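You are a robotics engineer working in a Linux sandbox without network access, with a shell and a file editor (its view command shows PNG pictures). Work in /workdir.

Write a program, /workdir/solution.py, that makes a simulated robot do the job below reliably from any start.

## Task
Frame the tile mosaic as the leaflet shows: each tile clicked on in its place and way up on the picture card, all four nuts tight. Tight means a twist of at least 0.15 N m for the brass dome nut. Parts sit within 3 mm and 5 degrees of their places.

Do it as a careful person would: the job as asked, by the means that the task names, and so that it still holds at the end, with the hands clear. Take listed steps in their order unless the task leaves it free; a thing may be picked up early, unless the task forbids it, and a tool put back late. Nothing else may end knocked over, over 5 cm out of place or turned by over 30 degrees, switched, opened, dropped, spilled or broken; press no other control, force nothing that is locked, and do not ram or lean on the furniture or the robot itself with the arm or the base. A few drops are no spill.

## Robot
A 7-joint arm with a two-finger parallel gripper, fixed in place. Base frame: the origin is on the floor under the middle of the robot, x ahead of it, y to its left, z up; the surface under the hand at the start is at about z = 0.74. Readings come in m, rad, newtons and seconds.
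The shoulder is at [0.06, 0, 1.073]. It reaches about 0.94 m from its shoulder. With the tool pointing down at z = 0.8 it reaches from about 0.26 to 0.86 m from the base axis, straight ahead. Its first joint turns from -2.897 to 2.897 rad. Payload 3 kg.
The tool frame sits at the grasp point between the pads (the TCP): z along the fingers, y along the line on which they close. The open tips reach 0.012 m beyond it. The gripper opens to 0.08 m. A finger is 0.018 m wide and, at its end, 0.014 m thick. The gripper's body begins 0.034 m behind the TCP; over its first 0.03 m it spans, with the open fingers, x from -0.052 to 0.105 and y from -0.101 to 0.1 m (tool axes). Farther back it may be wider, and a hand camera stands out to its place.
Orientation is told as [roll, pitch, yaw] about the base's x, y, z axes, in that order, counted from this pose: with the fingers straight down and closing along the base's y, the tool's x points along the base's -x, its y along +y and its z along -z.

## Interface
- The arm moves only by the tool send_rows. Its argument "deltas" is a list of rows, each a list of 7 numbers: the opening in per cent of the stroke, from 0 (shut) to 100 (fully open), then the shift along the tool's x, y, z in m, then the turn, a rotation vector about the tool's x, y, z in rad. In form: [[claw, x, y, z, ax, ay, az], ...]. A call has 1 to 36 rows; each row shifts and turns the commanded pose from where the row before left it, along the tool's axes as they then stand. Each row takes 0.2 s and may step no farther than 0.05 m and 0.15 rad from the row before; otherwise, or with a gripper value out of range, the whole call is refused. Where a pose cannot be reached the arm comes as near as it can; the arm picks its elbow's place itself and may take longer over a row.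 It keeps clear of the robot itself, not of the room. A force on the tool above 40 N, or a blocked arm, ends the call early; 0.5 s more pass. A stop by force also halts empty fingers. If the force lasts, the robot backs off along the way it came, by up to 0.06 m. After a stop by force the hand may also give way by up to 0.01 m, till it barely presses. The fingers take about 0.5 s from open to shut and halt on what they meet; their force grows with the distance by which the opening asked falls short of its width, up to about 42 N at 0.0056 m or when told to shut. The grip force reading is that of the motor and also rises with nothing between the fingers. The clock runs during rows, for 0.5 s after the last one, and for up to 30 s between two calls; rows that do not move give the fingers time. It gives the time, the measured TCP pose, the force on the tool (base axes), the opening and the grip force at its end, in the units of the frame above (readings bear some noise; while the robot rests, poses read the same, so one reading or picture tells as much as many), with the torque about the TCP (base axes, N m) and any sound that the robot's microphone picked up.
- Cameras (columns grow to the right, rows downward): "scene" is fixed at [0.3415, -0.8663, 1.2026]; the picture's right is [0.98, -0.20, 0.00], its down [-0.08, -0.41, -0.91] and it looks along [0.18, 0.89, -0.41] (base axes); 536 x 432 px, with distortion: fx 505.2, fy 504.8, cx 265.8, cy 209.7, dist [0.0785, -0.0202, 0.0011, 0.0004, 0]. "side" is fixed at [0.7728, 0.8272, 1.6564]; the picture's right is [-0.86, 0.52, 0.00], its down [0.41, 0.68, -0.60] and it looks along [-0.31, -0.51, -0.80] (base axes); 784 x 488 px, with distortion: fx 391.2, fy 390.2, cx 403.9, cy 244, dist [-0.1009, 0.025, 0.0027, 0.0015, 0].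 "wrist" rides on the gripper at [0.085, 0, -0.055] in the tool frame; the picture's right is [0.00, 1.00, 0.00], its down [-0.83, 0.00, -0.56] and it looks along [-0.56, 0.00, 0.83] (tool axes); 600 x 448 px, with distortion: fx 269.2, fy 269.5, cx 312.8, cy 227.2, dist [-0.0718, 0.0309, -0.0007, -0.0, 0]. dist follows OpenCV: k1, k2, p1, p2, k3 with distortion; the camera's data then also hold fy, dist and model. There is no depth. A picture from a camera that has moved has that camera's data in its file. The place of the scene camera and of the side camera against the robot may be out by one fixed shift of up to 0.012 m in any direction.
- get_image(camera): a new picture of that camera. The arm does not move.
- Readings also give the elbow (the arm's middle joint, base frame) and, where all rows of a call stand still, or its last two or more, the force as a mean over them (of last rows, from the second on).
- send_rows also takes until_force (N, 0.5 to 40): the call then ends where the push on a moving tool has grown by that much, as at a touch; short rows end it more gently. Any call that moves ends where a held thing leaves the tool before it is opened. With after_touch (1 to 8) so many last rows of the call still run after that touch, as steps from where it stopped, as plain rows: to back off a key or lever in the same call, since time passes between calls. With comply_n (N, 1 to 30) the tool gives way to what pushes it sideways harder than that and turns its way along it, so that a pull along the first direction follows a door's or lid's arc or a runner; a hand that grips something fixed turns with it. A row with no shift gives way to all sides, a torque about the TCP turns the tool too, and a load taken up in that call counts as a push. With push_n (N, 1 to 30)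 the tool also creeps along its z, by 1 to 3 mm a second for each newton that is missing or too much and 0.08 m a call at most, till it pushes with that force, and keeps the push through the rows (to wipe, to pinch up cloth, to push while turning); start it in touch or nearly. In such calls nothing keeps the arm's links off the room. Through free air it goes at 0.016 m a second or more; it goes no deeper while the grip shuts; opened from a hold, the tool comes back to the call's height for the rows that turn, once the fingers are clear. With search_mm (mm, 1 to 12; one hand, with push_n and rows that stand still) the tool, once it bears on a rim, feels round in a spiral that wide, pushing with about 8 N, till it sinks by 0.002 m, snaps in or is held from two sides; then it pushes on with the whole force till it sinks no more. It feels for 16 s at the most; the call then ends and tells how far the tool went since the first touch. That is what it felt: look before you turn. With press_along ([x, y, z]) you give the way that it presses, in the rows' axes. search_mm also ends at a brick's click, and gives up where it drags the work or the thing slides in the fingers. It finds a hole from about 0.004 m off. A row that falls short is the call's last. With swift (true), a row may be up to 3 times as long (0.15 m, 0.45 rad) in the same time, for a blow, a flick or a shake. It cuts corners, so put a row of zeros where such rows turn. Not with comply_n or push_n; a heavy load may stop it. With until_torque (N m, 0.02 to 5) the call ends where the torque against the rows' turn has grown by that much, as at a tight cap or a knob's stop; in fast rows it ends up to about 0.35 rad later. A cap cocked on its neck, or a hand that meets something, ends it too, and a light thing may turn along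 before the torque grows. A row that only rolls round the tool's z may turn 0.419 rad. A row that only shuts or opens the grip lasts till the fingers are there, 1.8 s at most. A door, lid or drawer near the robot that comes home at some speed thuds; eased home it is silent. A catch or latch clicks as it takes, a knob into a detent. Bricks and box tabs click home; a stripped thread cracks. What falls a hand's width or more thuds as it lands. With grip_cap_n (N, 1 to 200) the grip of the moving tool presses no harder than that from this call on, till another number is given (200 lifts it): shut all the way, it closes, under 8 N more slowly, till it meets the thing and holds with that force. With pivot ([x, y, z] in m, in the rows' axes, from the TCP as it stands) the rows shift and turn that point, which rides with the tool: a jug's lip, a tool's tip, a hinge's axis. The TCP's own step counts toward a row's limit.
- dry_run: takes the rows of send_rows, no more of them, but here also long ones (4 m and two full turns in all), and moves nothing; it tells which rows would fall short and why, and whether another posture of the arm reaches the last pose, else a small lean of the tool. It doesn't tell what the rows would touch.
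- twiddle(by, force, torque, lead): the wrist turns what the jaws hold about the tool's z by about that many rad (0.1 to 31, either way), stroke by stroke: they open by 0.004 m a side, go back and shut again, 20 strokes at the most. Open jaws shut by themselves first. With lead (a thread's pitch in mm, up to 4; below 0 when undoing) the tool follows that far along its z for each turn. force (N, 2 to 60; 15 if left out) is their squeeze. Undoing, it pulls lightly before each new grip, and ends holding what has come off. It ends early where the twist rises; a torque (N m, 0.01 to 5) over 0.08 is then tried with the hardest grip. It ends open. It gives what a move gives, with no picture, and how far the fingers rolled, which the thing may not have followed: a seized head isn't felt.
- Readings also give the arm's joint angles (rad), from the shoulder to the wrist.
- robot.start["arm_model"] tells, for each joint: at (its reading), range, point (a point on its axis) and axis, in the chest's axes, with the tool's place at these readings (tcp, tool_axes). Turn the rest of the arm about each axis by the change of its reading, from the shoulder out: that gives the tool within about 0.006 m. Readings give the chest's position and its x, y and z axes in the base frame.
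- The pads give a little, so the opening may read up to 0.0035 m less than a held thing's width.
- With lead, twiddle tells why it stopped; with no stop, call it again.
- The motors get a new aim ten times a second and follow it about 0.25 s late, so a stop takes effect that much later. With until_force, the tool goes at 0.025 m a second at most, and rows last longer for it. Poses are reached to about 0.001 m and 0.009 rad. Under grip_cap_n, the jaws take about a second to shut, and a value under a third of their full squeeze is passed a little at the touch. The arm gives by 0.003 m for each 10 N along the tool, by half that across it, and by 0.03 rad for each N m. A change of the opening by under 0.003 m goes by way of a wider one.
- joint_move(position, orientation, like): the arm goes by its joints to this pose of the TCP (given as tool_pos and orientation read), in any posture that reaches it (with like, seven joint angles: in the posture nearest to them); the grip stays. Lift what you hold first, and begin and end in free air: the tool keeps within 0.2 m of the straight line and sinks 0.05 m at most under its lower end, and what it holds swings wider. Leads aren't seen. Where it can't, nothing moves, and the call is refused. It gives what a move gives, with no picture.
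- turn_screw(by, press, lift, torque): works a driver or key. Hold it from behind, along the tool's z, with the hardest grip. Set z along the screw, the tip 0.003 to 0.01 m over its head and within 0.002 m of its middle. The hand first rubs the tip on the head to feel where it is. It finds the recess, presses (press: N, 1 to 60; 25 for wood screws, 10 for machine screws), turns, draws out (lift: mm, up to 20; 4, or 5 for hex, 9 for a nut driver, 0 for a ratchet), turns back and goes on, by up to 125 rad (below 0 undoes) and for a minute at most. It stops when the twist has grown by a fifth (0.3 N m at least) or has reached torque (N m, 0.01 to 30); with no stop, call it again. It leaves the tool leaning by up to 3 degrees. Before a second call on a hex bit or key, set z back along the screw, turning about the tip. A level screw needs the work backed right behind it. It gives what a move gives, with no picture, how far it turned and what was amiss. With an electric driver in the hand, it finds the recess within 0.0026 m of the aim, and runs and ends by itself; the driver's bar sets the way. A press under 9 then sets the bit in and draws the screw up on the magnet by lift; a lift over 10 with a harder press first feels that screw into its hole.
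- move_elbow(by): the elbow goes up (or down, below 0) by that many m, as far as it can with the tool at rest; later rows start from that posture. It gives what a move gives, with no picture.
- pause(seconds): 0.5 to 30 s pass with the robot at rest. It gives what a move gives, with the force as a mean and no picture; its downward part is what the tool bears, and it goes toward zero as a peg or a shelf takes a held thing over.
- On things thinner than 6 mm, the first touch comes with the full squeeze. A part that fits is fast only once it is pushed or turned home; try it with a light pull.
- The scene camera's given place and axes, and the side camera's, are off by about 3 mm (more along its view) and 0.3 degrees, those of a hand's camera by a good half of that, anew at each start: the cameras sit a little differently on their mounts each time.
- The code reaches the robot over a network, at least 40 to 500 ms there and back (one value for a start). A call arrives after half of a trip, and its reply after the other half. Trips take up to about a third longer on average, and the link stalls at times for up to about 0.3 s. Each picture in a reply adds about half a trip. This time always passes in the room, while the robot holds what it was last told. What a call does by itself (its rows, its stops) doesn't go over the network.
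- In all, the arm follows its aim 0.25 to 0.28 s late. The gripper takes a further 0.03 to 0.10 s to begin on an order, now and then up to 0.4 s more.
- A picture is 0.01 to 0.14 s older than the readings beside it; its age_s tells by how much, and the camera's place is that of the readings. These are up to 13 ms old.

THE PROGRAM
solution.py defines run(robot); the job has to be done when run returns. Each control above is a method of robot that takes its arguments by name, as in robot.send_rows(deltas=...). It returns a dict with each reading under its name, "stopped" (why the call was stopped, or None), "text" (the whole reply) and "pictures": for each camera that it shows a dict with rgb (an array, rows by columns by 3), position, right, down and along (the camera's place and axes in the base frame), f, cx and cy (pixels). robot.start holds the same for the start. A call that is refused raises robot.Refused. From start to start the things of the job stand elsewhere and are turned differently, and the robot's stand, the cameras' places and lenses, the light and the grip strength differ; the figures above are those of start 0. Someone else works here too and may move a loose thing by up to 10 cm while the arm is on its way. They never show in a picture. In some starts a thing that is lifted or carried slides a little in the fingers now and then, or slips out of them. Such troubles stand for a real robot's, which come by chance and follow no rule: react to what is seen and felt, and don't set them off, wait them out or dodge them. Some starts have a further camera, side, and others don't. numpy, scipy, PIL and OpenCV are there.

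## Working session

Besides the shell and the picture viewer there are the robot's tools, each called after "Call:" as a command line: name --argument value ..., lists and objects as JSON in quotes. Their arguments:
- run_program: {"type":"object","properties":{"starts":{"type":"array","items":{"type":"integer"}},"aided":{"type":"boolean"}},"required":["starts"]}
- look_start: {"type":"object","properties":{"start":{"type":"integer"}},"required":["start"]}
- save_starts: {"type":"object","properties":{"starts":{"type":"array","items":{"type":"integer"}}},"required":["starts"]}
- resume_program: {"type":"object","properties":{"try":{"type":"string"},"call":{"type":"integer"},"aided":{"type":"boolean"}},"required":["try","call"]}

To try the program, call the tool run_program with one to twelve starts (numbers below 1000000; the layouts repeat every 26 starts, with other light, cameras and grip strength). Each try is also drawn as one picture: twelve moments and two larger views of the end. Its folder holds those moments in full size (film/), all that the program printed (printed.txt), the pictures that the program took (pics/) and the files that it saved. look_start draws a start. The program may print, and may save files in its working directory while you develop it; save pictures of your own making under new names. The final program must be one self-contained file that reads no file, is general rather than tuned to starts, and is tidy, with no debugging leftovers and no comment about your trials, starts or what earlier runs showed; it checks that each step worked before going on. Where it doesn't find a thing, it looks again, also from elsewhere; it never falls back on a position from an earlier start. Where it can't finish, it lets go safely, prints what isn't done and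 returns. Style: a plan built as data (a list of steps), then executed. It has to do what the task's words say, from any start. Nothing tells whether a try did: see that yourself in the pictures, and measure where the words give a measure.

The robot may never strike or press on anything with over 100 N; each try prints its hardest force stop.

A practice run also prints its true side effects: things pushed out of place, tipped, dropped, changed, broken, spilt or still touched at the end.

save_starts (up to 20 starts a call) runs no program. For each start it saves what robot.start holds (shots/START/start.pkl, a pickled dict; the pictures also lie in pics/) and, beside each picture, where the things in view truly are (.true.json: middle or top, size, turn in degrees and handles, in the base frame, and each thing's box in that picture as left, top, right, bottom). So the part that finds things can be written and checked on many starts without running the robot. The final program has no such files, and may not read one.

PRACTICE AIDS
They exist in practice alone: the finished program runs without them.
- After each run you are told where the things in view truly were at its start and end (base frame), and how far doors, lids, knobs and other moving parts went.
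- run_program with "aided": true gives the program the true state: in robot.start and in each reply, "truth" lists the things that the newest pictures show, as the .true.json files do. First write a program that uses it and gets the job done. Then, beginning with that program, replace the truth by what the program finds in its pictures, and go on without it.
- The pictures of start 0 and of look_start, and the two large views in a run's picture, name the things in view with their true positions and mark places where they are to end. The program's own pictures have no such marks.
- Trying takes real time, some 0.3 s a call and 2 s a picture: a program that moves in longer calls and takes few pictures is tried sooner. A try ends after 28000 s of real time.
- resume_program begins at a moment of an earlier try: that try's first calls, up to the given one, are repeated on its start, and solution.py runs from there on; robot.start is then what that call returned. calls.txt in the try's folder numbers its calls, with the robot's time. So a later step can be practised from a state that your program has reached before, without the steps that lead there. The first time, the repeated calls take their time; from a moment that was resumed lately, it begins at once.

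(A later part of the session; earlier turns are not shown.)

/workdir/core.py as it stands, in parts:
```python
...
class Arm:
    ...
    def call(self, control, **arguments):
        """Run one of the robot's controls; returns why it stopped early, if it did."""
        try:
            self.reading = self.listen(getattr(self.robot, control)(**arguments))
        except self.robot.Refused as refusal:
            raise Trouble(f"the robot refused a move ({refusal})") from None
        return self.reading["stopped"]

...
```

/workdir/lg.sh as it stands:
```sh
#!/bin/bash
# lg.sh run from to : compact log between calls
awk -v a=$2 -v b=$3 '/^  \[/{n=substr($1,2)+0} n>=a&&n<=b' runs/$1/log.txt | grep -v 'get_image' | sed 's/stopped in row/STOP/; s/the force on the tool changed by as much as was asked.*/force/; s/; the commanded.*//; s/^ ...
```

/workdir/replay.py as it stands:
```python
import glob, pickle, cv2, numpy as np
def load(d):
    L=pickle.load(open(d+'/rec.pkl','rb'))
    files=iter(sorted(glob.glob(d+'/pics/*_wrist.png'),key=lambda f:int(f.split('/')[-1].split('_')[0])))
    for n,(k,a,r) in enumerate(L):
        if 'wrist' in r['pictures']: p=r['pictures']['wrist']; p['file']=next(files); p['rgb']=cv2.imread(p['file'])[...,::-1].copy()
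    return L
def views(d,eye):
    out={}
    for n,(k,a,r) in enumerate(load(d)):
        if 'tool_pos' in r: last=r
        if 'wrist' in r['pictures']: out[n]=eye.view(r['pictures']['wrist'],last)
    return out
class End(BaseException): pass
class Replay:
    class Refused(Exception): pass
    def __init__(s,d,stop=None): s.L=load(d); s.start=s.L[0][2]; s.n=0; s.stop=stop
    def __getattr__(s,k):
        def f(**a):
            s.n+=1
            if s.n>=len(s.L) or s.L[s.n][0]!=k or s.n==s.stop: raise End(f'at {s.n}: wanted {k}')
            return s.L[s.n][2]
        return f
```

Call:
run_program --starts '[61,56,59,53,2,6,8,10]' --aided true

```text
start 61: the program ran to its end; ended at 580 s after 272 calls; force stops 1, the hardest at 41 N; side effects: none; picture: runs/016_start61/film.png
truly, at the start (base frame, m): long frame rail middle [0.292, -0.141, 0.75], turned 41.0 degrees; short frame rail middle [0.6, -0.029, 0.75], turned -61.0 degrees; long frame rail middle [0.351, -0.201, 0.75], turned -134.0 degrees; short frame rail middle [0.111, -0.613, 0.75], turned 42.0 degrees; brass dome nut middle [0.538, 0.093, 0.747], turned -21.0 degrees; brass dome nut middle [0.864, 0.007, 0.747], turned 105.0 degrees; brass dome nut middle [0.002, -0.494, 0.747], turned 53.0 degrees; brass dome nut middle [0.084, -0.36, 0.747], turned 134.0 degrees; red poured tile middle [0.274, -0.494, 0.746], turned 111.0 degrees; orange poured tile middle [0.647, 0.109, 0.746], turned 58.0 degrees; yellow poured tile middle [0.061, -0.519, 0.746], turned 152.0 degrees; green poured tile middle [0.591, 0.157, 0.746], turned -53.0 degrees; teal poured tile middle [0.749, -0.028, 0.746], turned -105.0 degrees; purple poured tile middle [0.124, -0.464, 0.746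], turned 61.0 degrees; pink poured tile middle [0.782, 0.177, 0.746], turned 72.0 degrees; white poured tile middle [0.215, -0.703, 0.746], turned -71.0 degrees
truly, at the end (base frame, m): long frame rail middle [0.292, -0.141, 0.75], turned 41.0 degrees; short frame rail middle [0.6, -0.029, 0.75], turned -61.0 degrees; long frame rail middle [0.351, -0.201, 0.75], turned -134.0 degrees; short frame rail middle [0.111, -0.613, 0.75], turned 42.0 degrees; brass dome nut middle [0.538, 0.093, 0.747], turned -21.0 degrees; brass dome nut middle [0.864, 0.007, 0.747], turned 105.0 degrees; brass dome nut middle [0.002, -0.494, 0.747], turned 53.0 degrees; brass dome nut middle [0.084, -0.36, 0.747], turned 134.0 degrees; red poured tile middle [0.594, -0.196, 0.764], turned -135.0 degrees; orange poured tile middle [0.547, -0.243, 0.764], turned -135.0 degrees; yellow poured tile middle [0.501, -0.289, 0.764], turned -135.0 degrees; green poured tile middle [0.454, -0.336, 0.764], turned -135.0 degrees; teal poured tile middle [0.408, -0.383, 0.764], turned -135.0 degrees; purple poured tile middle [0.547, -0.149, 0.764], turned -135.0 degrees; pink poured tile middle [0.5, -0.196, 0.764], turned -135.0 degrees; white poured tile middle [0.454, -0.243, 0.764], turned -135.0 degrees
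! mode short
! click on tile 2 of the bottom row: the arm fell short (stopped in row 6: the held thing left the tool; the commanded pose is now the measured one)
! click on tile 4 of the bottom row: the arm fell short (stopped in row 3: the force on the tool passed its limit at 41 N (the readings are from after the stop); the commanded pose is now the measured! click on tile 4 of the bottom row: no tile for it is to be found
! click on tile 4 of the bottom row: no tile for it is to be found
! click on tile 4 of the bottom row: no tile for it is to be found

start 56: the program ran to its end; ended at 701 s after 325 calls; force stops 1, the hardest at 40 N; side effects: none; picture: runs/016_start56/film.png
truly, at the start (base frame, m): long frame rail middle [0.369, 0.109, 0.75], turned -89.0 degrees; short frame rail middle [0.541, 0.349, 0.75], turned -171.0 degrees; long frame rail middle [0.429, 0.038, 0.75], turned -88.0 degrees; short frame rail middle [0.687, -0.268, 0.75], turned -88.0 degrees; brass dome nut middle [0.333, 0.376, 0.747], turned -21.0 degrees; brass dome nut middle [0.422, 0.269, 0.747], turned 153.0 degrees; brass dome nut middle [0.344, -0.414, 0.747], turned 120.0 degrees; brass dome nut middle [0.349, -0.212, 0.747], turned 60.0 degrees; red poured tile middle [0.404, -0.314, 0.746], turned -11.0 degrees; orange poured tile middle [0.365, 0.497, 0.746], turned -34.0 degrees; yellow poured tile middle [0.586, -0.294, 0.746], turned -27.0 degrees; green poured tile middle [0.393, 0.402, 0.746], turned -81.0 degrees; teal poured tile middle [0.647, 0.423, 0.746], turned -103.0 degrees; purple poured tile middle [0.624, -0.193, 0.746], turned -112.0 degrees; pink poured tile middle [0.53, 0.606, 0.746], turned 83.0 degrees; white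 poured tile middle [0.488, -0.29, 0.746], turned 23.0 degrees
truly, at the end (base frame, m): long frame rail middle [0.451, 0.064, 0.755], turned -88.0 degrees; short frame rail middle [0.562, 0.29, 0.751], turned -176.0 degrees; long frame rail middle [0.427, 0.038, 0.75], turned -88.0 degrees; short frame rail middle [0.687, -0.268, 0.75], turned -88.0 degrees; brass dome nut middle [0.333, 0.376, 0.747], turned -21.0 degrees; brass dome nut middle [0.422, 0.269, 0.747], turned 153.0 degrees; brass dome nut middle [0.344, -0.414, 0.747], turned 120.0 degrees; brass dome nut middle [0.54, -0.197, 0.751], turned 173.0 degrees; red poured tile middle [0.608, 0.182, 0.764], turned -90.0 degrees; orange poured tile middle [0.608, 0.116, 0.764], turned -90.0 degrees; yellow poured tile middle [0.608, 0.05, 0.764], turned -90.0 degrees; green poured tile middle [0.608, -0.016, 0.764], turned -90.0 degrees; teal poured tile middle [0.608, -0.082, 0.764], turned -90.0 degrees; purple poured tile middle [0.542, 0.182, 0.764], turned -90.0 degrees; pink poured tile middle [0.542, 0.116, 0.764], turned -90.0 degrees; white poured tile middle [0.542, 0.05, 0.764], turned -90.0 degrees
! mode rail
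! click on tile 2 of the bottom row: the arm fell short (stopped in row 6: the held thing left the tool; the commanded pose is now the measured one)
! click on tile 2 of the bottom row: the jaws shut to 0.000 m, not on the tile
! a finger met something beside the nut

start 59: the program ran to its end; ended at 811 s after 431 calls; force stops 0; side effects: none; picture: runs/016_start59/film.png
truly, at the start (base frame, m): long frame rail middle [0.311, -0.205, 0.75], turned -134.0 degrees; short frame rail middle [0.827, -0.193, 0.75], turned 37.0 degrees; long frame rail middle [0.352, -0.244, 0.75], turned -134.0 degrees; short frame rail middle [0.296, -0.571, 0.75], turned -41.0 degrees; brass dome nut middle [0.562, -0.118, 0.747], turned 98.0 degrees; brass dome nut middle [0.687, -0.104, 0.747], turned -162.0 degrees; brass dome nut middle [0.185, -0.263, 0.747], turned 5.0 degrees; brass dome nut middle [0.141, -0.458, 0.747], turned 141.0 degrees; red poured tile middle [0.13, -0.383, 0.746], turned 145.0 degrees; orange poured tile middle [0.819, -0.072, 0.746], turned 135.0 degrees; yellow poured tile middle [0.201, -0.764, 0.746], turned -15.0 degrees; green poured tile middle [0.647, -0.214, 0.746], turned -39.0 degrees; teal poured tile middle [0.69, -0.012, 0.746], turned -28.0 degrees; purple poured tile middle [0.068, -0.755, 0.746], turned -6.0 degrees; pink poured tile middle [0.535, -0.044, 0.746], turned 131.0 degrees; white poured tile middle [0.202, -0.62, 0.746], turned -50.0 degrees
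truly, at the end (base frame, m): long frame rail middle [0.383, -0.31, 0.762], turned -135.0 degrees; short frame rail middle [0.313, -0.501, 0.762], turned -45.0 degrees; long frame rail middle [0.504, -0.431, 0.762], turned -135.0 degrees; short frame rail middle [0.574, -0.241, 0.762], turned -45.0 degrees; brass dome nut middle [0.534, -0.168, 0.747], turned 96.0 degrees; brass dome nut middle [0.371, -0.353, 0.779], turned 155.0 degrees; brass dome nut middle [0.447, -0.287, 0.778], turned 35.0 degrees; brass dome nut middle [0.276, -0.62, 0.747], turned 136.0 degrees; red poured tile middle [0.56, -0.301, 0.764], turned -137.0 degrees; orange poured tile middle [0.513, -0.348, 0.764], turned -135.0 degrees; yellow poured tile middle [0.466, -0.394, 0.764], turned -135.0 degrees; green poured tile middle [0.419, -0.441, 0.764], turned -135.0 degrees; teal poured tile middle [0.373, -0.488, 0.764], turned -136.0 degrees; purple poured tile middle [0.513, -0.254, 0.764], turned -133.0 degrees; pink poured tile middle [0.466, -0.301, 0.764], turned -135.0 degrees; white poured tile middle [0.419, -0.348, 0.764], turned -135.0 degrees
! mode nut

start 53: the program ran to its end; ended at 405 s after 190 calls; force stops 0; side effects: none; picture: runs/016_start53/film.png
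truly, at the start (base frame, m): long frame rail middle [0.307, 0.218, 0.75], turned -89.0 degrees; short frame rail middle [0.558, 0.339, 0.75], turned 4.0 degrees; long frame rail middle [0.372, 0.016, 0.75], turned -94.0 degrees; short frame rail middle [0.522, -0.148, 0.75], turned -1.0 degrees; brass dome nut middle [0.291, 0.452, 0.747], turned -59.0 degrees; brass dome nut middle [0.443, 0.5, 0.747], turned -47.0 degrees; brass dome nut middle [0.298, -0.092, 0.747], turned 177.0 degrees; brass dome nut middle [0.367, -0.419, 0.747], turned 121.0 degrees; red poured tile middle [0.66, -0.277, 0.746], turned -136.0 degrees; orange poured tile middle [0.595, 0.512, 0.746], turned 8.0 degrees; yellow poured tile middle [0.514, -0.414, 0.746], turned -167.0 degrees; green poured tile middle [0.401, 0.361, 0.746], turned -65.0 degrees; teal poured tile middle [0.532, 0.413, 0.746], turned -49.0 degrees; purple poured tile middle [0.326, -0.239, 0.746], turned -106.0 degrees; pink poured tile middle [0.364, 0.511, 0.746], turned -37.0 degrees; white poured tile middle [0.529, -0.318, 0.746], turned 106.0 degrees
truly, at the end (base frame, m): long frame rail middle [0.307, 0.218, 0.75], turned -89.0 degrees; short frame rail middle [0.558, 0.339, 0.75], turned 4.0 degrees; long frame rail middle [0.372, 0.016, 0.75], turned -94.0 degrees; short frame rail middle [0.522, -0.148, 0.75], turned -1.0 degrees; brass dome nut middle [0.291, 0.452, 0.747], turned -59.0 degrees; brass dome nut middle [0.443, 0.5, 0.747], turned -47.0 degrees; brass dome nut middle [0.298, -0.092, 0.747], turned 177.0 degrees; brass dome nut middle [0.367, -0.419, 0.747], turned 121.0 degrees; red poured tile middle [0.557, 0.233, 0.764], turned -90.0 degrees; orange poured tile middle [0.557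, 0.167, 0.764], turned -90.0 degrees; yellow poured tile middle [0.557, 0.101, 0.764], turned -90.0 degrees; green poured tile middle [0.557, 0.035, 0.764], turned -90.0 degrees; teal poured tile middle [0.557, -0.031, 0.764], turned -90.0 degrees; purple poured tile middle [0.462, 0.163, 0.765], turned -88.0 degrees; pink poured tile middle [0.416, 0.339, 0.765], turned -39.0 degrees; white poured tile middle [0.486, 0.02, 0.766], turned -118.0 degrees
! mode tile
! click on tile 2 of the top row: the arm fell short (stopped in row 6: the held thing left the tool; the commanded pose is now the measured one)
! the arm fell short (stopped in row 6: the held thing left the tool; the commanded pose is now the measured one)

start 2: the program ran to its end; ended at 448 s after 184 calls; force stops 0; side effects: none; picture: runs/016_start2/film.png
truly, at the start (base frame, m): long frame rail middle [0.348, -0.236, 0.75], turned -136.0 degrees; short frame rail middle [0.721, -0.231, 0.75], turned -42.0 degrees; long frame rail middle [0.413, -0.24, 0.75], turned -134.0 degrees; short frame rail middle [0.249, -0.549, 0.75], turned -144.0 degrees; brass dome nut middle [0.606, -0.032, 0.747], turned 180.0 degrees; brass dome nut middle [0.765, 0.037, 0.747], turned 51.0 degrees; brass dome nut middle [0.213, -0.467, 0.747], turned 67.0 degrees; brass dome nut middle [0.271, -0.43, 0.747], turned 120.0 degrees; red poured tile middle [0.343, -0.731, 0.746], turned -67.0 degrees; orange poured tile middle [0.735, -0.125, 0.746], turned 27.0 degrees; yellow poured tile middle [0.117, -0.464, 0.746], turned -64.0 degrees; green poured tile middle [0.785, -0.039, 0.746], turned 169.0 degrees; teal poured tile middle [0.793, -0.198, 0.746], turned -73.0 degrees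; purple poured tile middle [0.057, -0.618, 0.746], turned 85.0 degrees; pink poured tile middle [0.844, -0.099, 0.746], turned -110.0 degrees; white poured tile middle [0.128, -0.676, 0.746], turned 26.0 degrees
truly, at the end (base frame, m): long frame rail middle [0.348, -0.236, 0.75], turned -136.0 degrees; short frame rail middle [0.721, -0.231, 0.75], turned -42.0 degrees; long frame rail middle [0.413, -0.24, 0.75], turned -134.0 degrees; short frame rail middle [0.249, -0.549, 0.75], turned -144.0 degrees; brass dome nut middle [0.606, -0.032, 0.747], turned 180.0 degrees; brass dome nut middle [0.765, 0.037, 0.747], turned 51.0 degrees; brass dome nut middle [0.213, -0.467, 0.747], turned 67.0 degrees; brass dome nut middle [0.271, -0.43, 0.747], turned 120.0 degrees; red poured tile middle [0.63, -0.301, 0.764], turned -135.0 degrees; orange poured tile middle [0.584, -0.348, 0.764], turned -135.0 degrees; yellow poured tile middle [0.537, -0.394, 0.764], turned -135.0 degrees; green poured tile middle [0.555, -0.357, 0.776], turned -147.0 degrees; teal poured tile middle [0.793, -0.199, 0.746], turned -90.0 degrees; purple poured tile middle [0.396, -0.377, 0.76], turned 176.0 degrees; pink poured tile middle [0.569, -0.281, 0.767], turned -135.0 degrees; white poured tile middle [0.355, -0.485, 0.763], turned 157.0 degrees
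! mode tile
! the arm fell short (stopped in row 6: the held thing left the tool; the commanded pose is now the measured one)

start 6: the program ran to its end; ended at 364 s after 174 calls; force stops 0; side effects: none; picture: runs/016_start6/film.png
truly, at the start (base frame, m): long frame rail middle [0.42, 0.173, 0.75], turned -91.0 degrees; short frame rail middle [0.645, 0.372, 0.75], turned -180.0 degrees; long frame rail middle [0.484, 0.173, 0.75], turned 93.0 degrees; short frame rail middle [0.521, -0.404, 0.75], turned 15.0 degrees; brass dome nut middle [0.568, 0.433, 0.747], turned 94.0 degrees; brass dome nut middle [0.663, 0.523, 0.747], turned -14.0 degrees; brass dome nut middle [0.403, -0.174, 0.747], turned 120.0 degrees; brass dome nut middle [0.751, -0.184, 0.747], turned -131.0 degrees; red poured tile middle [0.767, -0.102, 0.746], turned -139.0 degrees; orange poured tile middle [0.73, 0.444, 0.746], turned -30.0 degrees; yellow poured tile middle [0.635, -0.125, 0.746], turned -167.0 degrees; green poured tile middle [0.437, 0.599, 0.746], turned -113.0 degrees; teal poured tile middle [0.55, 0.61, 0.746], turned 134.0 degrees; purple poured tile middle [0.715, -0.29, 0.746], turned -71.0 degrees; pink poured tile middle [0.501, 0.502, 0.746], turned -19.0 degrees; white poured tile middle [0.544, -0.28, 0.746], turned 137.0 degrees
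truly, at the end (base frame, m): long frame rail middle [0.42, 0.173, 0.75], turned -91.0 degrees; short frame rail middle [0.645, 0.372, 0.75], turned -180.0 degrees; long frame rail middle [0.484, 0.173, 0.75], turned 93.0 degrees; short frame rail middle [0.521, -0.404, 0.75], turned 15.0 degrees; brass dome nut middle [0.568, 0.433, 0.747], turned 94.0 degrees; brass dome nut middle [0.663, 0.523, 0.747], turned -14.0 degrees; brass dome nut middle [0.403, -0.174, 0.747], turned 120.0 degrees; brass dome nut middle [0.751, -0.184, 0.747], turned -131.0 degrees; red poured tile middle [0.657, 0.283, 0.764], turned -90.0 degrees; orange poured tile middle [0.657, 0.217, 0.764], turned -90.0 degrees; yellow poured tile middle [0.657, 0.151, 0.764], turned -90.0 degrees; green poured tile middle [0.657, 0.085, 0.764], turned -90.0 degrees; teal poured tile middle [0.657, 0.019, 0.764], turned -90.0 degrees; purple poured tile middle [0.591, 0.283, 0.764], turned -90.0 degrees; pink poured tile middle [0.591, 0.217, 0.764], turned -90.0 degrees; white poured tile middle [0.591, 0.151, 0.764], turned -91.0 degrees
! mode nut
! click on tile 4 of the bottom row: the jaws shut to 0.000 m, not on the tile
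! click on tile 4 of the bottom row: the arm fell short (out of reach)
! click on tile 4 of the bottom row: the arm fell short (out of reach)
! click on tile 4 of the bottom row: the arm fell short (out of reach)

start 8: the program ran to its end; ended at 386 s after 188 calls; force stops 0; side effects: none; picture: runs/016_start8/film.png
truly, at the start (base frame, m): long frame rail middle [0.414, 0.109, 0.75], turned -90.0 degrees; short frame rail middle [0.641, 0.384, 0.75], turned -13.0 degrees; long frame rail middle [0.469, 0.108, 0.75], turned -91.0 degrees; short frame rail middle [0.702, -0.205, 0.75], turned -169.0 degrees; brass dome nut middle [0.396, 0.53, 0.747], turned -69.0 degrees; brass dome nut middle [0.504, 0.623, 0.747], turned 95.0 degrees; brass dome nut middle [0.372, 0.154, 0.747], turned 85.0 degrees; brass dome nut middle [0.541, -0.227, 0.747], turned -85.0 degrees; red poured tile middle [0.618, -0.289, 0.746], turned 85.0 degrees; orange poured tile middle [0.681, 0.507, 0.746], turned -85.0 degrees; yellow poured tile middle [0.621, -0.419, 0.746], turned -154.0 degrees; green poured tile middle [0.531, 0.46, 0.746], turned -87.0 degrees; teal poured tile middle [0.606, 0.547, 0.746], turned 0.0 degrees; purple poured tile middle [0.428, -0.258, 0.746], turned -111.0 degrees; pink poured tile middle [0.511, 0.559, 0.746], turned -115.0 degrees; white poured tile middle [0.517, -0.365, 0.746], turned -164.0 degrees
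truly, at the end (base frame, m): long frame rail middle [0.414, 0.109, 0.75], turned -90.0 degrees; short frame rail middle [0.641, 0.384, 0.75], turned -13.0 degrees; long frame rail middle [0.469, 0.108, 0.75], turned -91.0 degrees; short frame rail middle [0.702, -0.205, 0.75], turned -169.0 degrees; brass dome nut middle [0.396, 0.53, 0.747], turned -69.0 degrees; brass dome nut middle [0.504, 0.623, 0.747], turned 95.0 degrees; brass dome nut middle [0.372, 0.154, 0.747], turned 85.0 degrees; brass dome nut middle [0.541, -0.227, 0.747], turned -85.0 degrees; red poured tile middle [0.657, 0.232, 0.764], turned -90.0 degrees; orange poured tile middle [0.657, 0.166, 0.764], turned -90.0 degrees; yellow poured tile middle [0.658, 0.1, 0.764], turned -90.0 degrees; green poured tile middle [0.658, 0.034, 0.764], turned -90.0 degrees; teal poured tile middle [0.658, -0.032, 0.764], turned -90.0 degrees; purple poured tile middle [0.591, 0.232, 0.764], turned -90.0 degrees; pink poured tile middle [0.559, 0.33, 0.746], turned -97.0 degrees; white poured tile middle [0.606, 0.06, 0.768], turned -85.0 degrees
! mode tile

start 10: the program ran to its end; ended at 683 s after 311 calls; force stops 0; side effects: none; picture: runs/016_start10/film.png
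truly, at the start (base frame, m): long frame rail middle [0.364, 0.224, 0.75], turned -43.0 degrees; short frame rail middle [0.455, 0.532, 0.75], turned 44.0 degrees; long frame rail middle [0.517, 0.153, 0.75], turned -42.0 degrees; short frame rail middle [0.756, 0.113, 0.75], turned 52.0 degrees; brass dome nut middle [0.403, 0.568, 0.747], turned -54.0 degrees; brass dome nut middle [0.295, 0.388, 0.747], turned -114.0 degrees; brass dome nut middle [0.757, -0.01, 0.747], turned 64.0 degrees; brass dome nut middle [0.86, 0.124, 0.747], turned 114.0 degrees; red poured tile middle [0.812, 0.066, 0.746], turned 168.0 degrees; orange poured tile middle [0.321, 0.488, 0.746], turned 110.0 degrees; yellow poured tile middle [0.677, -0.087, 0.746], turned -49.0 degrees; green poured tile middle [0.412, 0.648, 0.746], turned 18.0 degrees; teal poured tile middle [0.311, 0.695, 0.746], turned 65.0 degrees; purple poured tile middle [0.734, -0.155, 0.746], turned -115.0 degrees; pink poured tile middle [0.182, 0.454, 0.746], turned -23.0 degrees; white poured tile middle [0.911, -0.002, 0.746], turned -139.0 degrees
truly, at the end (base frame, m): long frame rail middle [0.364, 0.224, 0.75], turned -43.0 degrees; short frame rail middle [0.433, 0.487, 0.75], turned 41.0 degrees; long frame rail middle [0.492, 0.176, 0.75], turned -44.0 degrees; short frame rail middle [0.756, 0.113, 0.75], turned 52.0 degrees; brass dome nut middle [0.403, 0.568, 0.747], turned -54.0 degrees; brass dome nut middle [0.347, 0.377, 0.747], turned -123.0 degrees; brass dome nut middle [0.774, 0.196, 0.747], turned 82.0 degrees; brass dome nut middle [0.86, 0.124, 0.747], turned 114.0 degrees; red poured tile middle [0.514, 0.418, 0.764], turned -45.0 degrees; orange poured tile middle [0.561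, 0.371, 0.764], turned -45.0 degrees; yellow poured tile middle [0.607, 0.324, 0.764], turned -45.0 degrees; green poured tile middle [0.654, 0.277, 0.764], turned -45.0 degrees; teal poured tile middle [0.7, 0.231, 0.764], turned -45.0 degrees; purple poured tile middle [0.467, 0.371, 0.764], turned -45.0 degrees; pink poured tile middle [0.514, 0.324, 0.764], turned -45.0 degrees; white poured tile middle [0.561, 0.278, 0.764], turned -45.0 degrees
! mode rail
! click on tile 3 of the bottom row: the tile does not lie as it did
! click on tile 2 of the bottom row: the arm fell short (stopped in row 6: the held thing left the tool; the commanded pose is now the measured one)
```

```bash
cd /workdir
python3 - <<'E'
import pickle,glob,re, numpy as np
np.set_printoptions(precision=2, suppress=True, linewidth=200)
for d in sorted(glob.glob('runs/016_start*')):
    L=pickle.load(open(d+'/rec.pkl','rb'))
    print(d[-7:],'pops:',' '.join(f"{i}:{r['heard']}" for i,(k,a,r) in enumerate(L) if r.get('heard') and r['heard']!='snap'))
    print('   stops:',' | '.join(f"{i}:{r['stopped'][15:36]}" for i,(k,a,r) in enumerate(L) if r.get('stopped') and 'as much as' not in r['stopped'] and 'torque' not in r['stopped']))
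    T=open(d+'/log.txt').read().split('\n')
    print('   ',[l for l in T if l.startswith('calib')],'press',sum(l.startswith('press') for l in T),'lefts',{a:sum(l.startswith('left '+a) for l in T) for a in ('align','lower','look','feel')}, 'jm',sum(k=='joint_move' for k,_,_ in L))
E
```

```text
start10 pops: 192:pop 219:pop
   stops: 171:6: the held thing lef
    ['calib 5 0.8377581120943953'] press 8 lefts {'align': 10, 'lower': 3, 'look': 1, 'feel': 0} jm 0
_start2 pops: 
   stops: 93:6: the held thing lef
    ['calib 5 0.863237139272271'] press 0 lefts {'align': 3, 'lower': 2, 'look': 0, 'feel': 0} jm 0
start53 pops: 
   stops: 42:6: the held thing lef | 154:6: the held thing lef
    ['calib 4 0.8998911860718172'] press 0 lefts {'align': 5, 'lower': 0, 'look': 0, 'feel': 0} jm 0
start56 pops: 198:pop 228:pop
   stops: 146:6: the held thing lef | 198:1: the force on the t
    ['calib 4 0.8727372462973121'] press 6 lefts {'align': 10, 'lower': 1, 'look': 0, 'feel': 0} jm 0
start59 pops: 81:pop 176:pop 208:pop 242:pop 263:pop 290:pop, pop 338:pop, pop
   stops: 207:3: it sank and bears  | 289:3: it sank and bears  | 337:3: it sank and bears 
    ['calib 5 0.920099875156055'] press 15 lefts {'align': 14, 'lower': 4, 'look': 3, 'feel': 3} jm 1
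_start6 pops: 
   stops: 
    ['calib 5 0.8944099378881988'] press 0 lefts {'align': 9, 'lower': 0, 'look': 0, 'feel': 0} jm 0
start61 pops: 46:pop 178:pop 179:pop
   stops: 158:6: the held thing lef | 216:3: the force on the t
    ['calib 4 0.7860642351660315'] press 5 lefts {'align': 9, 'lower': 3, 'look': 0, 'feel': 0} jm 0
_start8 pops: 80:pop
   stops: 64:3: it sank and bears 
    ['calib 5 0.853558206499383'] press 2 lefts {'align': 6, 'lower': 1, 'look': 1, 'feel': 1} jm 0
```

```bash
cd /workdir && s(){ echo "== $1"; ./lg.sh 016_start$1 $2 $3 200 | grep -v "^STEP\|^board" | sed 's/STOP \([0-9]*\): it sank.*{/SANK {/; s/ M \[[^]]*\]//; s/| t [0-9.]*//'; }; s 61 156 159;  s 61 174 180; s 61 208 217; s 6 152 168
```

```text
== 61
[156] until_force=6 n=9 claw=68.0 sum=[-0.1 -0.  24.3]  [0.7819 0.1766 0.7551] [0.002 0.004 2.831] F [0.7 -0.6 -0.2] w 0.0674  
[157] grip_cap_n=24 n=1 claw=0.0 sum=[0. 0. 0.]  [0.7819 0.1766 0.7551] [0.002 0.004 2.829] F [-0.27 -0.03 0.03] w 0.0494  
[158] n=6 claw=0.0 sum=[  0.2   0.1 -62. ]  [0.7814 0.1763 0.8105] [0.002 0.005 2.831] F [0.4 0.6 1.8] w 0.0 STOP 6: the held thing left the tool
! click on tile 2 of the bottom row: the arm fell short (STOP 6: the held thing left the tool
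[159] n=1 claw=6.0 sum=[0. 0. 0.]  [0.7815 0.1764 0.8105] [0.002 0.004 2.831] F [-0.06 0.15 0.01] w 0.0063  
== 61
held tile [ 0.828  -0.0687  3.2505] [-0.1101  8.0016  0.315 ] 0.33 0.86
[175] n=4 claw=0.0 sum=[-1.4  0.  29.9]  [0.5006 -0.1963 0.7855] [-0.004 -0.009 2.363] F [-0.07 -0.16 -0.48] w 0.0493  
[176] n=3 claw=0.0 sum=[-0.6  0.5  0.4]  [0.5002 -0.1963 0.7854] [-0.002 -0.002 2.356] F [0.05 0.03 -0.49] w 0.0493  
[177] until_force=6 n=11 claw=0.0 sum=[ 0.   0.  12.3]  [0.4997 -0.1958 0.7767] [-0.002 0.0 2.358] F [-0.4 0.6 1.1] w 0.0493 STOP 11: force
left align [-0.1487  0.4442  0.5565]
[178] n=1 claw=52.6 sum=[0. 0. 0.]  [0.4995 -0.1963 0.7768] [0.0 0.0 2.358] F [-0.11 1.07 2.52] w 0.052  {'heard': 'pop'}
[179] n=12 claw=52.6 sum=[ -0.   0. -75.]  [0.4996 -0.1961 0.8506] [-0.002 0.0 2.358] F [-0.15 -0.28 -0.13] w 0.0523  {'heard': 'pop'}
confirm tile 2 of the bottom row 0.99 [-0.0737 -0.2334  1.0188] [1.3369 0.164  2.1466]
press 7 9
== 61
[208] n=5 claw=68.0 sum=[ 2.   0.4 51.4]  [0.7736 0.0875 0.78] [-0.004 0.004 0.288] F [0.03 -0.03 0.35] w 0.0678  
[209] until_force=6 n=9 claw=68.0 sum=[-0.1  0.1 24.7]  [0.7732 0.0883 0.7551] [-0.004 0.004 0.288] F [0.1 -0.9 0.0] w 0.0678  
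[210] grip_cap_n=24 n=1 claw=0.0 sum=[0. 0. 0.]  [0.7732 0.0884 0.7552] [-0.004 0.004 0.288] F [-0.01 -0.25 -0.19] w 0.0493  
[211] n=6 claw=0.0 sum=[  0.2  -0.2 -62. ]  [0.7731 0.088 0.817] [-0.004 0.005 0.288] F [0.7 -0.4 0.2] w 0.0493  
[212] n=17 claw=0.0 sum=[ 507.5 -111.7    2.6]  [0.4064 -0.2888 0.8149] [-0.003 -0.003 0.789] F [-0.21 -0.2 -0.32] w 0.0493  
held tile [-0.6725  0.0098  0.6673] [ -0.0321 -12.9586   1.1298] 0.68 0.68
[214] n=4 claw=0.0 sum=[ 0.4 -1.2 32. ]  [0.4012 -0.2863 0.784] [0.028 0.019 0.796] F [-7.9 8.27 6.2] w 0.0258  
[215] n=3 claw=0.0 sum=[-1.4 -6.8  0.9]  [0.4043 -0.2887 0.7853] [0.006 0.017 0.782] F [-22.26 19.91 16.62] w 0.0301  
[216] n=3 claw=0.0 sum=[-1.  -2.9  2.4]  [0.4029 -0.287 0.7871] [0.03 0.021 0.785] F [-25.54 20.79 24.81] w 0.0257 STOP 3: the force on the tool passed its limit at 41 N (
! click on tile 4 of the bottom row: the arm fell short (STOP 3: the force on the tool passed its limit at 41 N (the readings are from after the stop)
[217] n=1 claw=31.7 sum=[0. 0. 0.]  [0.4034 -0.2873 0.7867] [0.035 0.021 0.789] F [-2.37 2.19 1.96] w 0.0316  
== 6
[152] n=3 claw=68.0 sum=[-1.2  0.3  0. ]  [0.501 0.5027 0.7804] [-0.004 0.002 2.824] F [0.12 -0.12 0.12] w 0.0679  
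[153] until_force=6 n=9 claw=68.0 sum=[-0.   0.1 24.4]  [0.499 0.5028 0.7569] [-0.004 0.002 2.824] F [-0.1 0.1 -0.7] w 0.0679  
[154] grip_cap_n=24 n=1 claw=0.0 sum=[0. 0. 0.]  [0.4994 0.5031 0.7571] [0.005 0.002 2.82] F [0.09 -0.03 0.0] w 0.0493  
[155] n=6 claw=0.0 sum=[  0.1   0.3 -62. ]  [0.5 0.5019 0.8193] [0.005 0.002 2.819] F [0.4 0.2 -1.4] w 0.0493  
[156] n=19 claw=0.0 sum=[261.1  99.3   1.2]  [0.5917 0.2198 0.8166] [0.007 0.0 1.576] F [0.05 -0.16 -0.72] w 0.0493  
held tile [-0.0319  0.3717 -0.3189] [  0.1765 -15.0142  -0.1979] 0.85 0.85
[158] n=4 claw=0.0 sum=[ 2.2  0.4 32.8]  [0.5908 0.2165 0.7844] [0.002 0.012 1.565] F [0.63 -0.13 -0.76] w 0.0493  
[159] n=3 claw=0.0 sum=[-0.9 -0.2  0.6]  [0.5911 0.2176 0.7834] [0.004 0.019 1.565] F [-0.16 -0.34 -0.42] w 0.0493  
[160] until_force=6 n=10 claw=0.0 sum=[-0.2 -0.  11.6]  [0.5911 0.2183 0.7751] [0.005 0.016 1.566] F [0.2 -1.3 0.1] w 0.0493 STOP 9: force
left align [0.0465 0.8882 0.3225]
[161] n=1 claw=52.6 sum=[0. 0. 0.]  [0.5913 0.2188 0.7753] [0.007 0.024 1.566] F [-0.2 -0.19 0.26] w 0.0524  
[162] n=12 claw=52.6 sum=[  1.8   0.5 -75. ]  [0.5915 0.2188 0.8498] [0.007 0.024 1.566] F [0.02 -0.17 0.37] w 0.0524  
confirm tile 2 of the bottom row 0.99 [-0.6358  0.23    1.0567] [0.1585 3.0711 0.2759]
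grasp tile 4 of the bottom row False 2.62 [0.6566 0.6144 0.757 ] [-3.0362  0.7     0.    ] 0.07834160388045858
[164] n=24 claw=80.0 sum=[-198.  -297.5  -24. ]  [0.6537 0.6128 0.832] [-0.004 0.7 -3.039] F [0.43 0.52 0.17] w 0.0799  
[166] n=5 claw=78.3 sum=[-30.5  -1.2  41. ]  [0.6567 0.6151 0.7834] [-0.005 0.7 -3.039] F [-0.16 -0.07 0.13] w 0.0799  
[167] n=3 claw=78.3 sum=[-1.7  0.7  1.8]  [0.6568 0.6152 0.7803] [0.005 0.697 -3.032] F [0.18 0.18 -0.21] w 0.0799  
[168] until_force=6 n=8 claw=78.3 sum=[-15.   -0.1  17.9]  [0.6573 0.6146 0.7568] [0.005 0.697 -3.032] F [-0.5 0.5 0.0] w 0.0799  
```

```bash
cd /workdir && s(){ echo "== $1"; ./lg.sh 016_start$1 $2 $3 200 | grep -v "^STEP\|^board" | sed 's/STOP \([0-9]*\): it sank.*{/SANK {/; s/ M \[[^]]*\]//; s/| t [0-9.]*//'; }; s 6 169 175; cat > pic.py <<'E'
import sys,cv2,numpy as np
from replay import load
# pic.py run:call[:x0,y0,x1,y1] ... -> v/a.png
ims=[];C={}
for a in sys.argv[1:]:
    f=a.split(':'); L=C.setdefault(f[0],None) or load('runs/'+f[0]); C[f[0]]=L; n=int(f[1])
    while 'wrist' not in L[n][2]['pictures']: n+=1
    im=L[n][2]['pictures']['wrist']['rgb'][...,::-1].copy()
    if len(f)>2: x0,y0,x1,y1=map(int,f[2].split(',')); im=cv2.resize(im[y0:y1,x0:x1],(600,448),interpolation=cv2.INTER_CUBIC)
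    cv2.putText(im,f'{f[0][-7:]}:{n}',(5,15),0,.5,(0,255,255)); ims.append(im)
if len(ims)%2 and len(ims)>1: ims.append(ims[0]*0)
cv2.imwrite('v/a.png',np.vstack([np.hstack(ims[i:i+2]) for i in range(0,len(ims),2)]))
E
python3 pic.py 016_start61:213 016_start61:222 016_start6:165 016_start6:171; python3 - <<'E'
import pickle
L=pickle.load(open('/workdir/runs/016_start6/rec.pkl','rb'))
for i in range(170,len(L)):
  if 'joint angles' in L[i][2]: print(i,L[i][2]['joint angles'])
E
```

```text
== 6
[169] grip_cap_n=24 n=1 claw=0.0 sum=[0. 0. 0.]  [0.6574 0.6146 0.757] [0.005 0.697 -3.032] F [-0.33 -0.03 -0.29] w 0.0  
! click on tile 4 of the bottom row: the jaws shut to 0.000 m not on the tile
[170] n=1 claw=6.0 sum=[0. 0. 0.]  [0.6573 0.6146 0.757] [0.005 0.697 -3.032] F [0.04 -0.09 0.18] w 0.0059  
[171] n=7 claw=6.0 sum=[ 44.9   0.3 -53.7]  [0.6573 0.6153 0.8277] [0.007 0.696 -3.032] F [0.1 0.9 0.6] w 0.0059  
[172] n=25 claw=80.0 sum=[ 124.6  112.8 -246.4]  [0.6157 0.5751 0.922] [-0.002 0.441 2.365] F [-0.2 0.8 -0.1] w 0.0799  {'out of reach approached as far as the arm can': '
! click on tile 4 of the bottom row: the arm fell short (out of reach)
[173] n=17 claw=80.0 sum=[  91.6   63.8 -153.9]  [0.6087 0.5695 0.9334] [-0.003 0.41 2.256] F [0.4 0.5 0.1] w 0.0799  {'out of reach approached as far as the arm can': 'r
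! click on tile 4 of the bottom row: the arm fell short (out of reach)
[174] n=16 claw=80.0 sum=[  85.9   55.1 -143.7]  [0.598 0.5591 0.9579] [-0.007 0.347 2.037] F [-0.1 -0.4 -0.7] w 0.0799  {'out of reach approached as far as the arm can': 
! click on tile 4 of the bottom row: the arm fell short (out of reach)
real 312.5392894744873
170 [0.698, 1.414, 0.335, 0.754, -1.237, 0.714, -1.709]
171 [0.637, 1.232, 0.41, 0.935, -1.274, 0.766, -1.702]
172 [0.796, 1.288, 0.452, 0.449, -0.871, 1.539, -1.344]
173 [0.796, 1.269, 0.442, 0.438, -0.815, 1.593, -1.264]
174 [0.935, 1.166, -0.15, 0.515, -0.185, 1.595, -1.164]Traceback (most recent call last):
  File "/workdir/pic.py", line 7, in <module>
    while 'wrist' not in L[n][2]['pictures']: n+=1
                         ~^^^
IndexError: list index out of range
```

View /workdir/v/a.png

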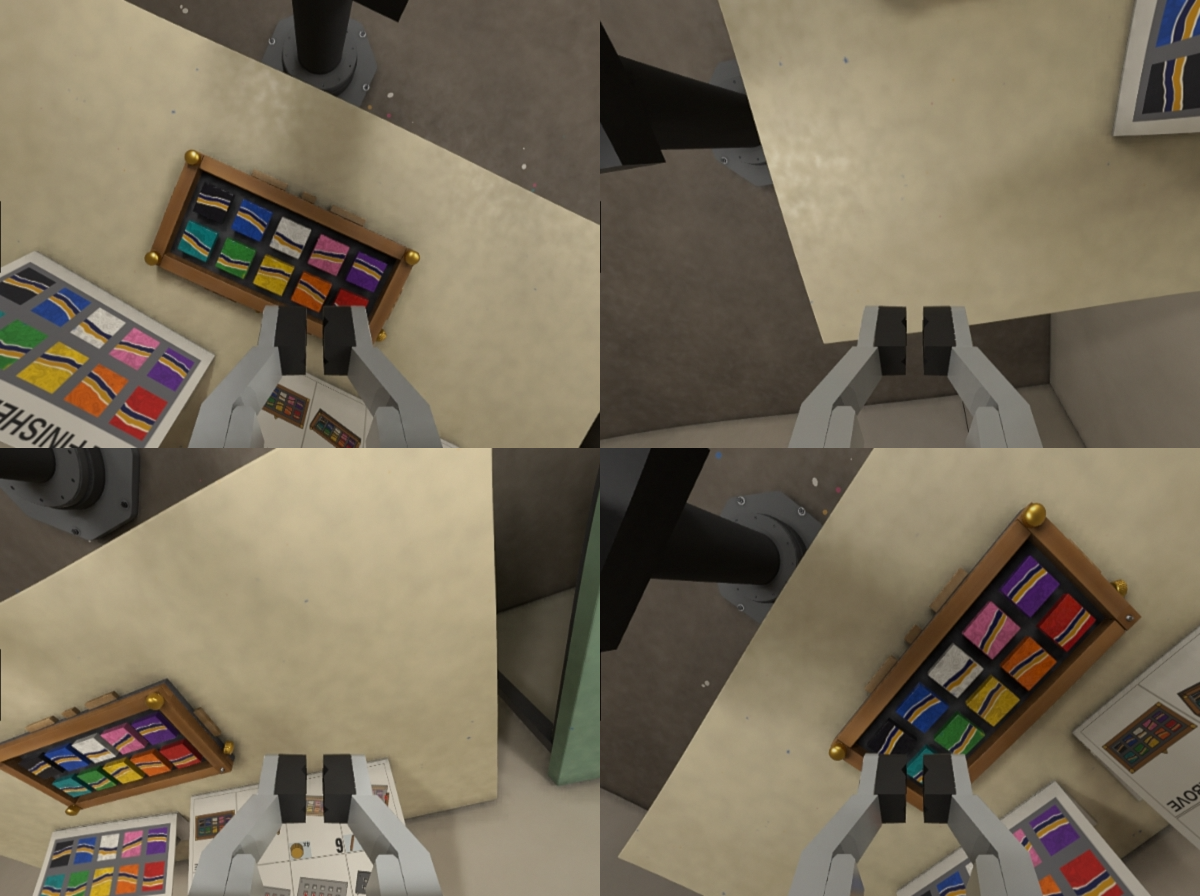

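```bash
cd /workdir && python3 pic.py 016_start61:213 016_start61:221:100,50,500,350 016_start6:165 016_start6:17; python3 - <<'E'
import pickle
L=pickle.load(open('/workdir/runs/016_start6/rec.pkl','rb'))
print(L[172][2]['text'][-330:])
E
```

```text
.871, 1.539, -1.344]
elbow: [0.2606, 0.2567, 1.0865]
out of reach, approached as far as the arm can: row 9 (row 9: the arm is stretched; short by 0.013 m and 0.122 rad)
joints allow a turn about the tool's z of: [3.491, -2.269]
chest position: [-0.0, 0.0001, 1.0732]
chest axes: [[1.0, 0.0, 0.0], [0.0, 1.0, 0.0], [0.0, 0.0, 1.0]]
```

View /workdir/v/a.png

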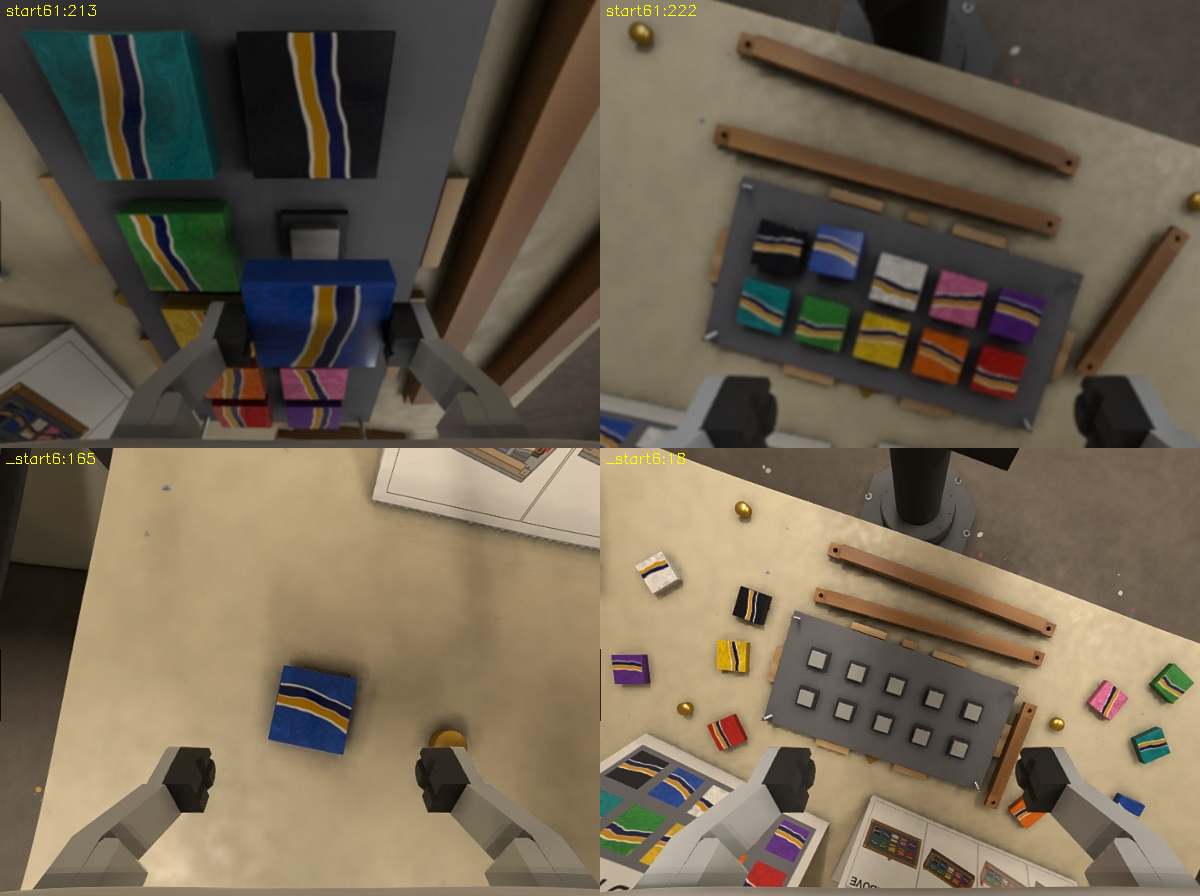

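```bash
cd /workdir && s(){ echo "== $1"; ./lg.sh 016_start$1 $2 $3 260 | grep -v "^STEP\|^board\|^grasp\|^press" | sed 's/STOP \([0-9]*\): it sank.*{/SANK {/; s/ M \[[^]]*\]//; s/| t [0-9.]*//; s/STOP 1: the force.*{/40N {/' | cut -c1-175; }; s 56 197 199; s 56 227 228; s 10 191 192; s 10 218 219; s 59 80 81;  s 59 175 176; s 59 204 208; s 59 241 242; s 59 262 263; s 59 285 290; s 61 45 46; s 8 79 80
```

```text
== 56
[197] until_force=6 n=10 claw=0.0 sum=[-0.2 -0.  11.3]  [0.5413 0.115 0.7788] [0.0 0.021 -1.571] F [-0.5 1.1 0.7] w 0.0489 STOP 9: force
left align [-0.6975 -0.1359  0.8312]
[198] n=1 claw=52.2 sum=[0. 0. 0.]  [0.5405 0.1139 0.7787] [0.0 0.019 -1.573] F [-2.13 0.19 1.39] w 0.0587 40N {'heard': 'pop'}
[199] n=1 claw=52.2 sum=[0. 0. 0.]  [0.5409 0.1141 0.7789] [0.002 0.019 -1.573] F [0.71 0.03 0.33] w 0.052  
== 56
[227] until_force=6 n=10 claw=0.0 sum=[ 0.1  0.1 11.9]  [0.5416 -0.0167 0.7734] [-0.002 -0.004 -1.571] F [-0.2 0.0 0.5] w 0.0495 STOP 10: force
left align [-0.4861  0.0831  0.157 ]
[228] n=1 claw=52.8 sum=[0. 0. 0.]  [0.5417 -0.0173 0.7733] [-0.002 -0.003 -1.562] F [-0.83 0.28 0.38] w 0.0524  {'heard': 'pop'}
== 10
[191] until_force=6 n=10 claw=0.0 sum=[-0.4  0.  12. ]  [0.5132 0.3236 0.7748] [0.002 0.028 2.356] F [-1.2 -1.3 4.5] w 0.0496  {'heard': 'snap'}
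left align [-0.6677  0.1406 -0.4127]
[192] n=1 claw=52.9 sum=[0. 0. 0.]  [0.5132 0.3236 0.7748] [0.002 0.028 2.356] F [-0.36 -0.75 0.49] w 0.0523  {'heard': 'pop'}
== 10
[218] until_force=6 n=10 claw=0.0 sum=[ 0.1 -0.  11.7]  [0.6053 0.2311 0.7733] [0.002 -0.007 -0.786] F [-0.6 0.1 0.3] w 0.0496 STOP 10: force
left align [0.4661 0.0365 0.0714]
[219] n=1 claw=52.9 sum=[0. 0. 0.]  [0.6053 0.2311 0.7733] [0.002 -0.007 -0.786] F [-0.43 -0.31 -0.06] w 0.0525  {'heard': 'pop'}
== 59
[80] until_force=6 n=10 claw=0.0 sum=[-0.1  0.  11.9]  [0.4184 -0.4403 0.7735] [-0.002 0.005 -0.787] F [-1.1 0.8 -0.4] w 0.0494 STOP 9: force
left align [ 0.3124 -0.1274 -0.0565]
[81] n=1 claw=52.7 sum=[0. 0. 0.]  [0.4184 -0.4403 0.7736] [-0.002 0.005 -0.787] F [-0.56 -0.37 -0.52] w 0.0525  {'heard': 'pop'}
== 59
[175] until_force=6 n=10 claw=0.0 sum=[-0.1  0.1 11.9]  [0.4649 -0.302 0.7737] [-0.005 0.01 0.787] F [0.0 -0.5 0.0] w 0.0492 STOP 10: force
left align [0.28   0.2309 0.1317]
[176] n=1 claw=52.5 sum=[0. 0. 0.]  [0.4655 -0.3021 0.7734] [-0.005 0.01 0.787] F [-0.75 0.63 0.87] w 0.0524  {'heard': 'pop'}
== 59
[204] until_force=6 n=11 claw=0.0 sum=[-0.2 -0.  12.2]  [0.3717 -0.3945 0.7792] [0.002 0.019 0.785] F [-0.3 0.2 0.6] w 0.0494 STOP 6: force
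left align [-1.3277 -0.7987  6.2384]
[205] until_force=6 n=8 claw=0.0 sum=[-0.2 -0.   9.2]  [0.3719 -0.3945 0.779] [0.002 0.019 0.785] F [-0.1 0.3 0.9] w 0.0494 STOP 4: force
left lower [-1.1277 -0.7987  6.0384]
held tile [ 0.2799 -0.1879 -0.168 ] [-0.5832 -3.1946  1.5169] 0.97 0.97
left look [-1.1178 -1.0792  6.2136]
[207] push_n=6 search_mm=4 n=3 claw=0.0 sum=[0. 0. 0.]  [0.3715 -0.3937 0.7731] [0.002 0.007 0.785] F [1.04 1.39 3.95] w 0.0494 STOP 3: it sank and bears again or is held from
left feel [-1.5178 -0.2792  0.3136]
[208] n=1 claw=52.7 sum=[0. 0. 0.]  [0.3715 -0.3937 0.773] [0.002 0.007 0.785] F [-0.14 0.32 0.58] w 0.0525  {'heard': 'pop'}
== 59
[241] n=1 claw=25.2 sum=[0. 0. 0.]  [0.5014 -0.4313 0.7723] [0.005 0.0 0.78] F [0.32 -0.04 0.24] w 0.0257  
[242] n=12 claw=25.2 sum=[  0.    0.4 -75. ]  [0.5011 -0.4298 0.8475] [0.005 0.0 0.78] F [0.36 0.13 0.28] w 0.0257  {'heard': 'pop'}
== 59
[262] until_force=6 n=29 claw=0.0 sum=[ 0.1  0.  34.5]  [0.382 -0.3095 0.7731] [-0.002 0.004 0.786] F [-0.3 0.2 -1.0] w 0.0218 STOP 29: force
left align [ 0.8083  1.0801 -0.4608]
[263] n=1 claw=25.1 sum=[0. 0. 0.]  [0.3815 -0.3102 0.7732] [-0.002 0.004 0.786] F [-0.43 0.44 0.25] w 0.0249  {'heard': 'pop'}
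== 59
[285] n=3 claw=0.0 sum=[ 0.3  1.1 -0.2]  [0.5716 -0.2415 0.7948] [-0.002 -0.004 -0.782] F [0.01 0.12 -0.35] w 0.0216  
[286] until_force=6 n=21 claw=0.0 sum=[ 0.1  0.  24.7]  [0.5718 -0.2422 0.7778] [-0.002 0.004 -0.782] F [0.5 0.4 0.4] w 0.0216 STOP 18: force
left align [ 0.0292 -0.7271  4.6852]
[287] until_force=6 n=7 claw=0.0 sum=[-0.   0.   7.7]  [0.5718 -0.2422 0.7778] [-0.002 0.004 -0.782] F [-0.7 0.8 0.8] w 0.0216 STOP 4: force
left lower [ 0.0292 -0.7271  4.6852]
held short rail [ 0.3972 -0.1388 -0.6981] [-0.0244 38.2399  3.0243] 0.87 0.87
left look [ 0.1113 -1.1323  5.4046]
[289] push_n=6 search_mm=4 n=3 claw=0.0 sum=[0. 0. 0.]  [0.5727 -0.2415 0.7724] [0.002 -0.019 -0.787] F [-0.42 -0.26 4.5] w 0.0216 STOP 3: it sank and bears again or is held f
left feel [ 1.0113 -0.4323  0.0046]
[290] n=1 claw=24.9 sum=[0. 0. 0.]  [0.5727 -0.2415 0.7724] [0.002 -0.019 -0.787] F [0.31 0.19 0.28] w 0.0252  {'heard': 'pop pop'}
== 61
[45] until_force=6 n=10 claw=0.0 sum=[-0.2  0.  11.6]  [0.5456 -0.2415 0.7727] [-0.003 0.009 -0.782] F [-0.5 0.8 0.0] w 0.0494 STOP 10: force
left align [-0.2636  0.4497 -0.5184]
[46] n=1 claw=52.7 sum=[0. 0. 0.]  [0.5455 -0.2415 0.7727] [-0.003 0.01 -0.782] F [-0.23 -0.13 0.22] w 0.0527  {'heard': 'pop'}
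== 8
[79] until_force=6 n=11 claw=0.0 sum=[ 0.1  0.  12.2]  [0.6577 0.0335 0.7746] [0.0 -0.01 -3.142] F [-1.5 0.9 -2.5] w 0.0496 STOP 11: force
left align [-0.0263 -0.1993  0.2534]
[80] n=1 claw=52.9 sum=[0. 0. 0.]  [0.658 0.0338 0.7752] [0.002 -0.009 -3.14] F [-0.39 -0.24 -0.19] w 0.0526  {'heard': 'pop'}
```

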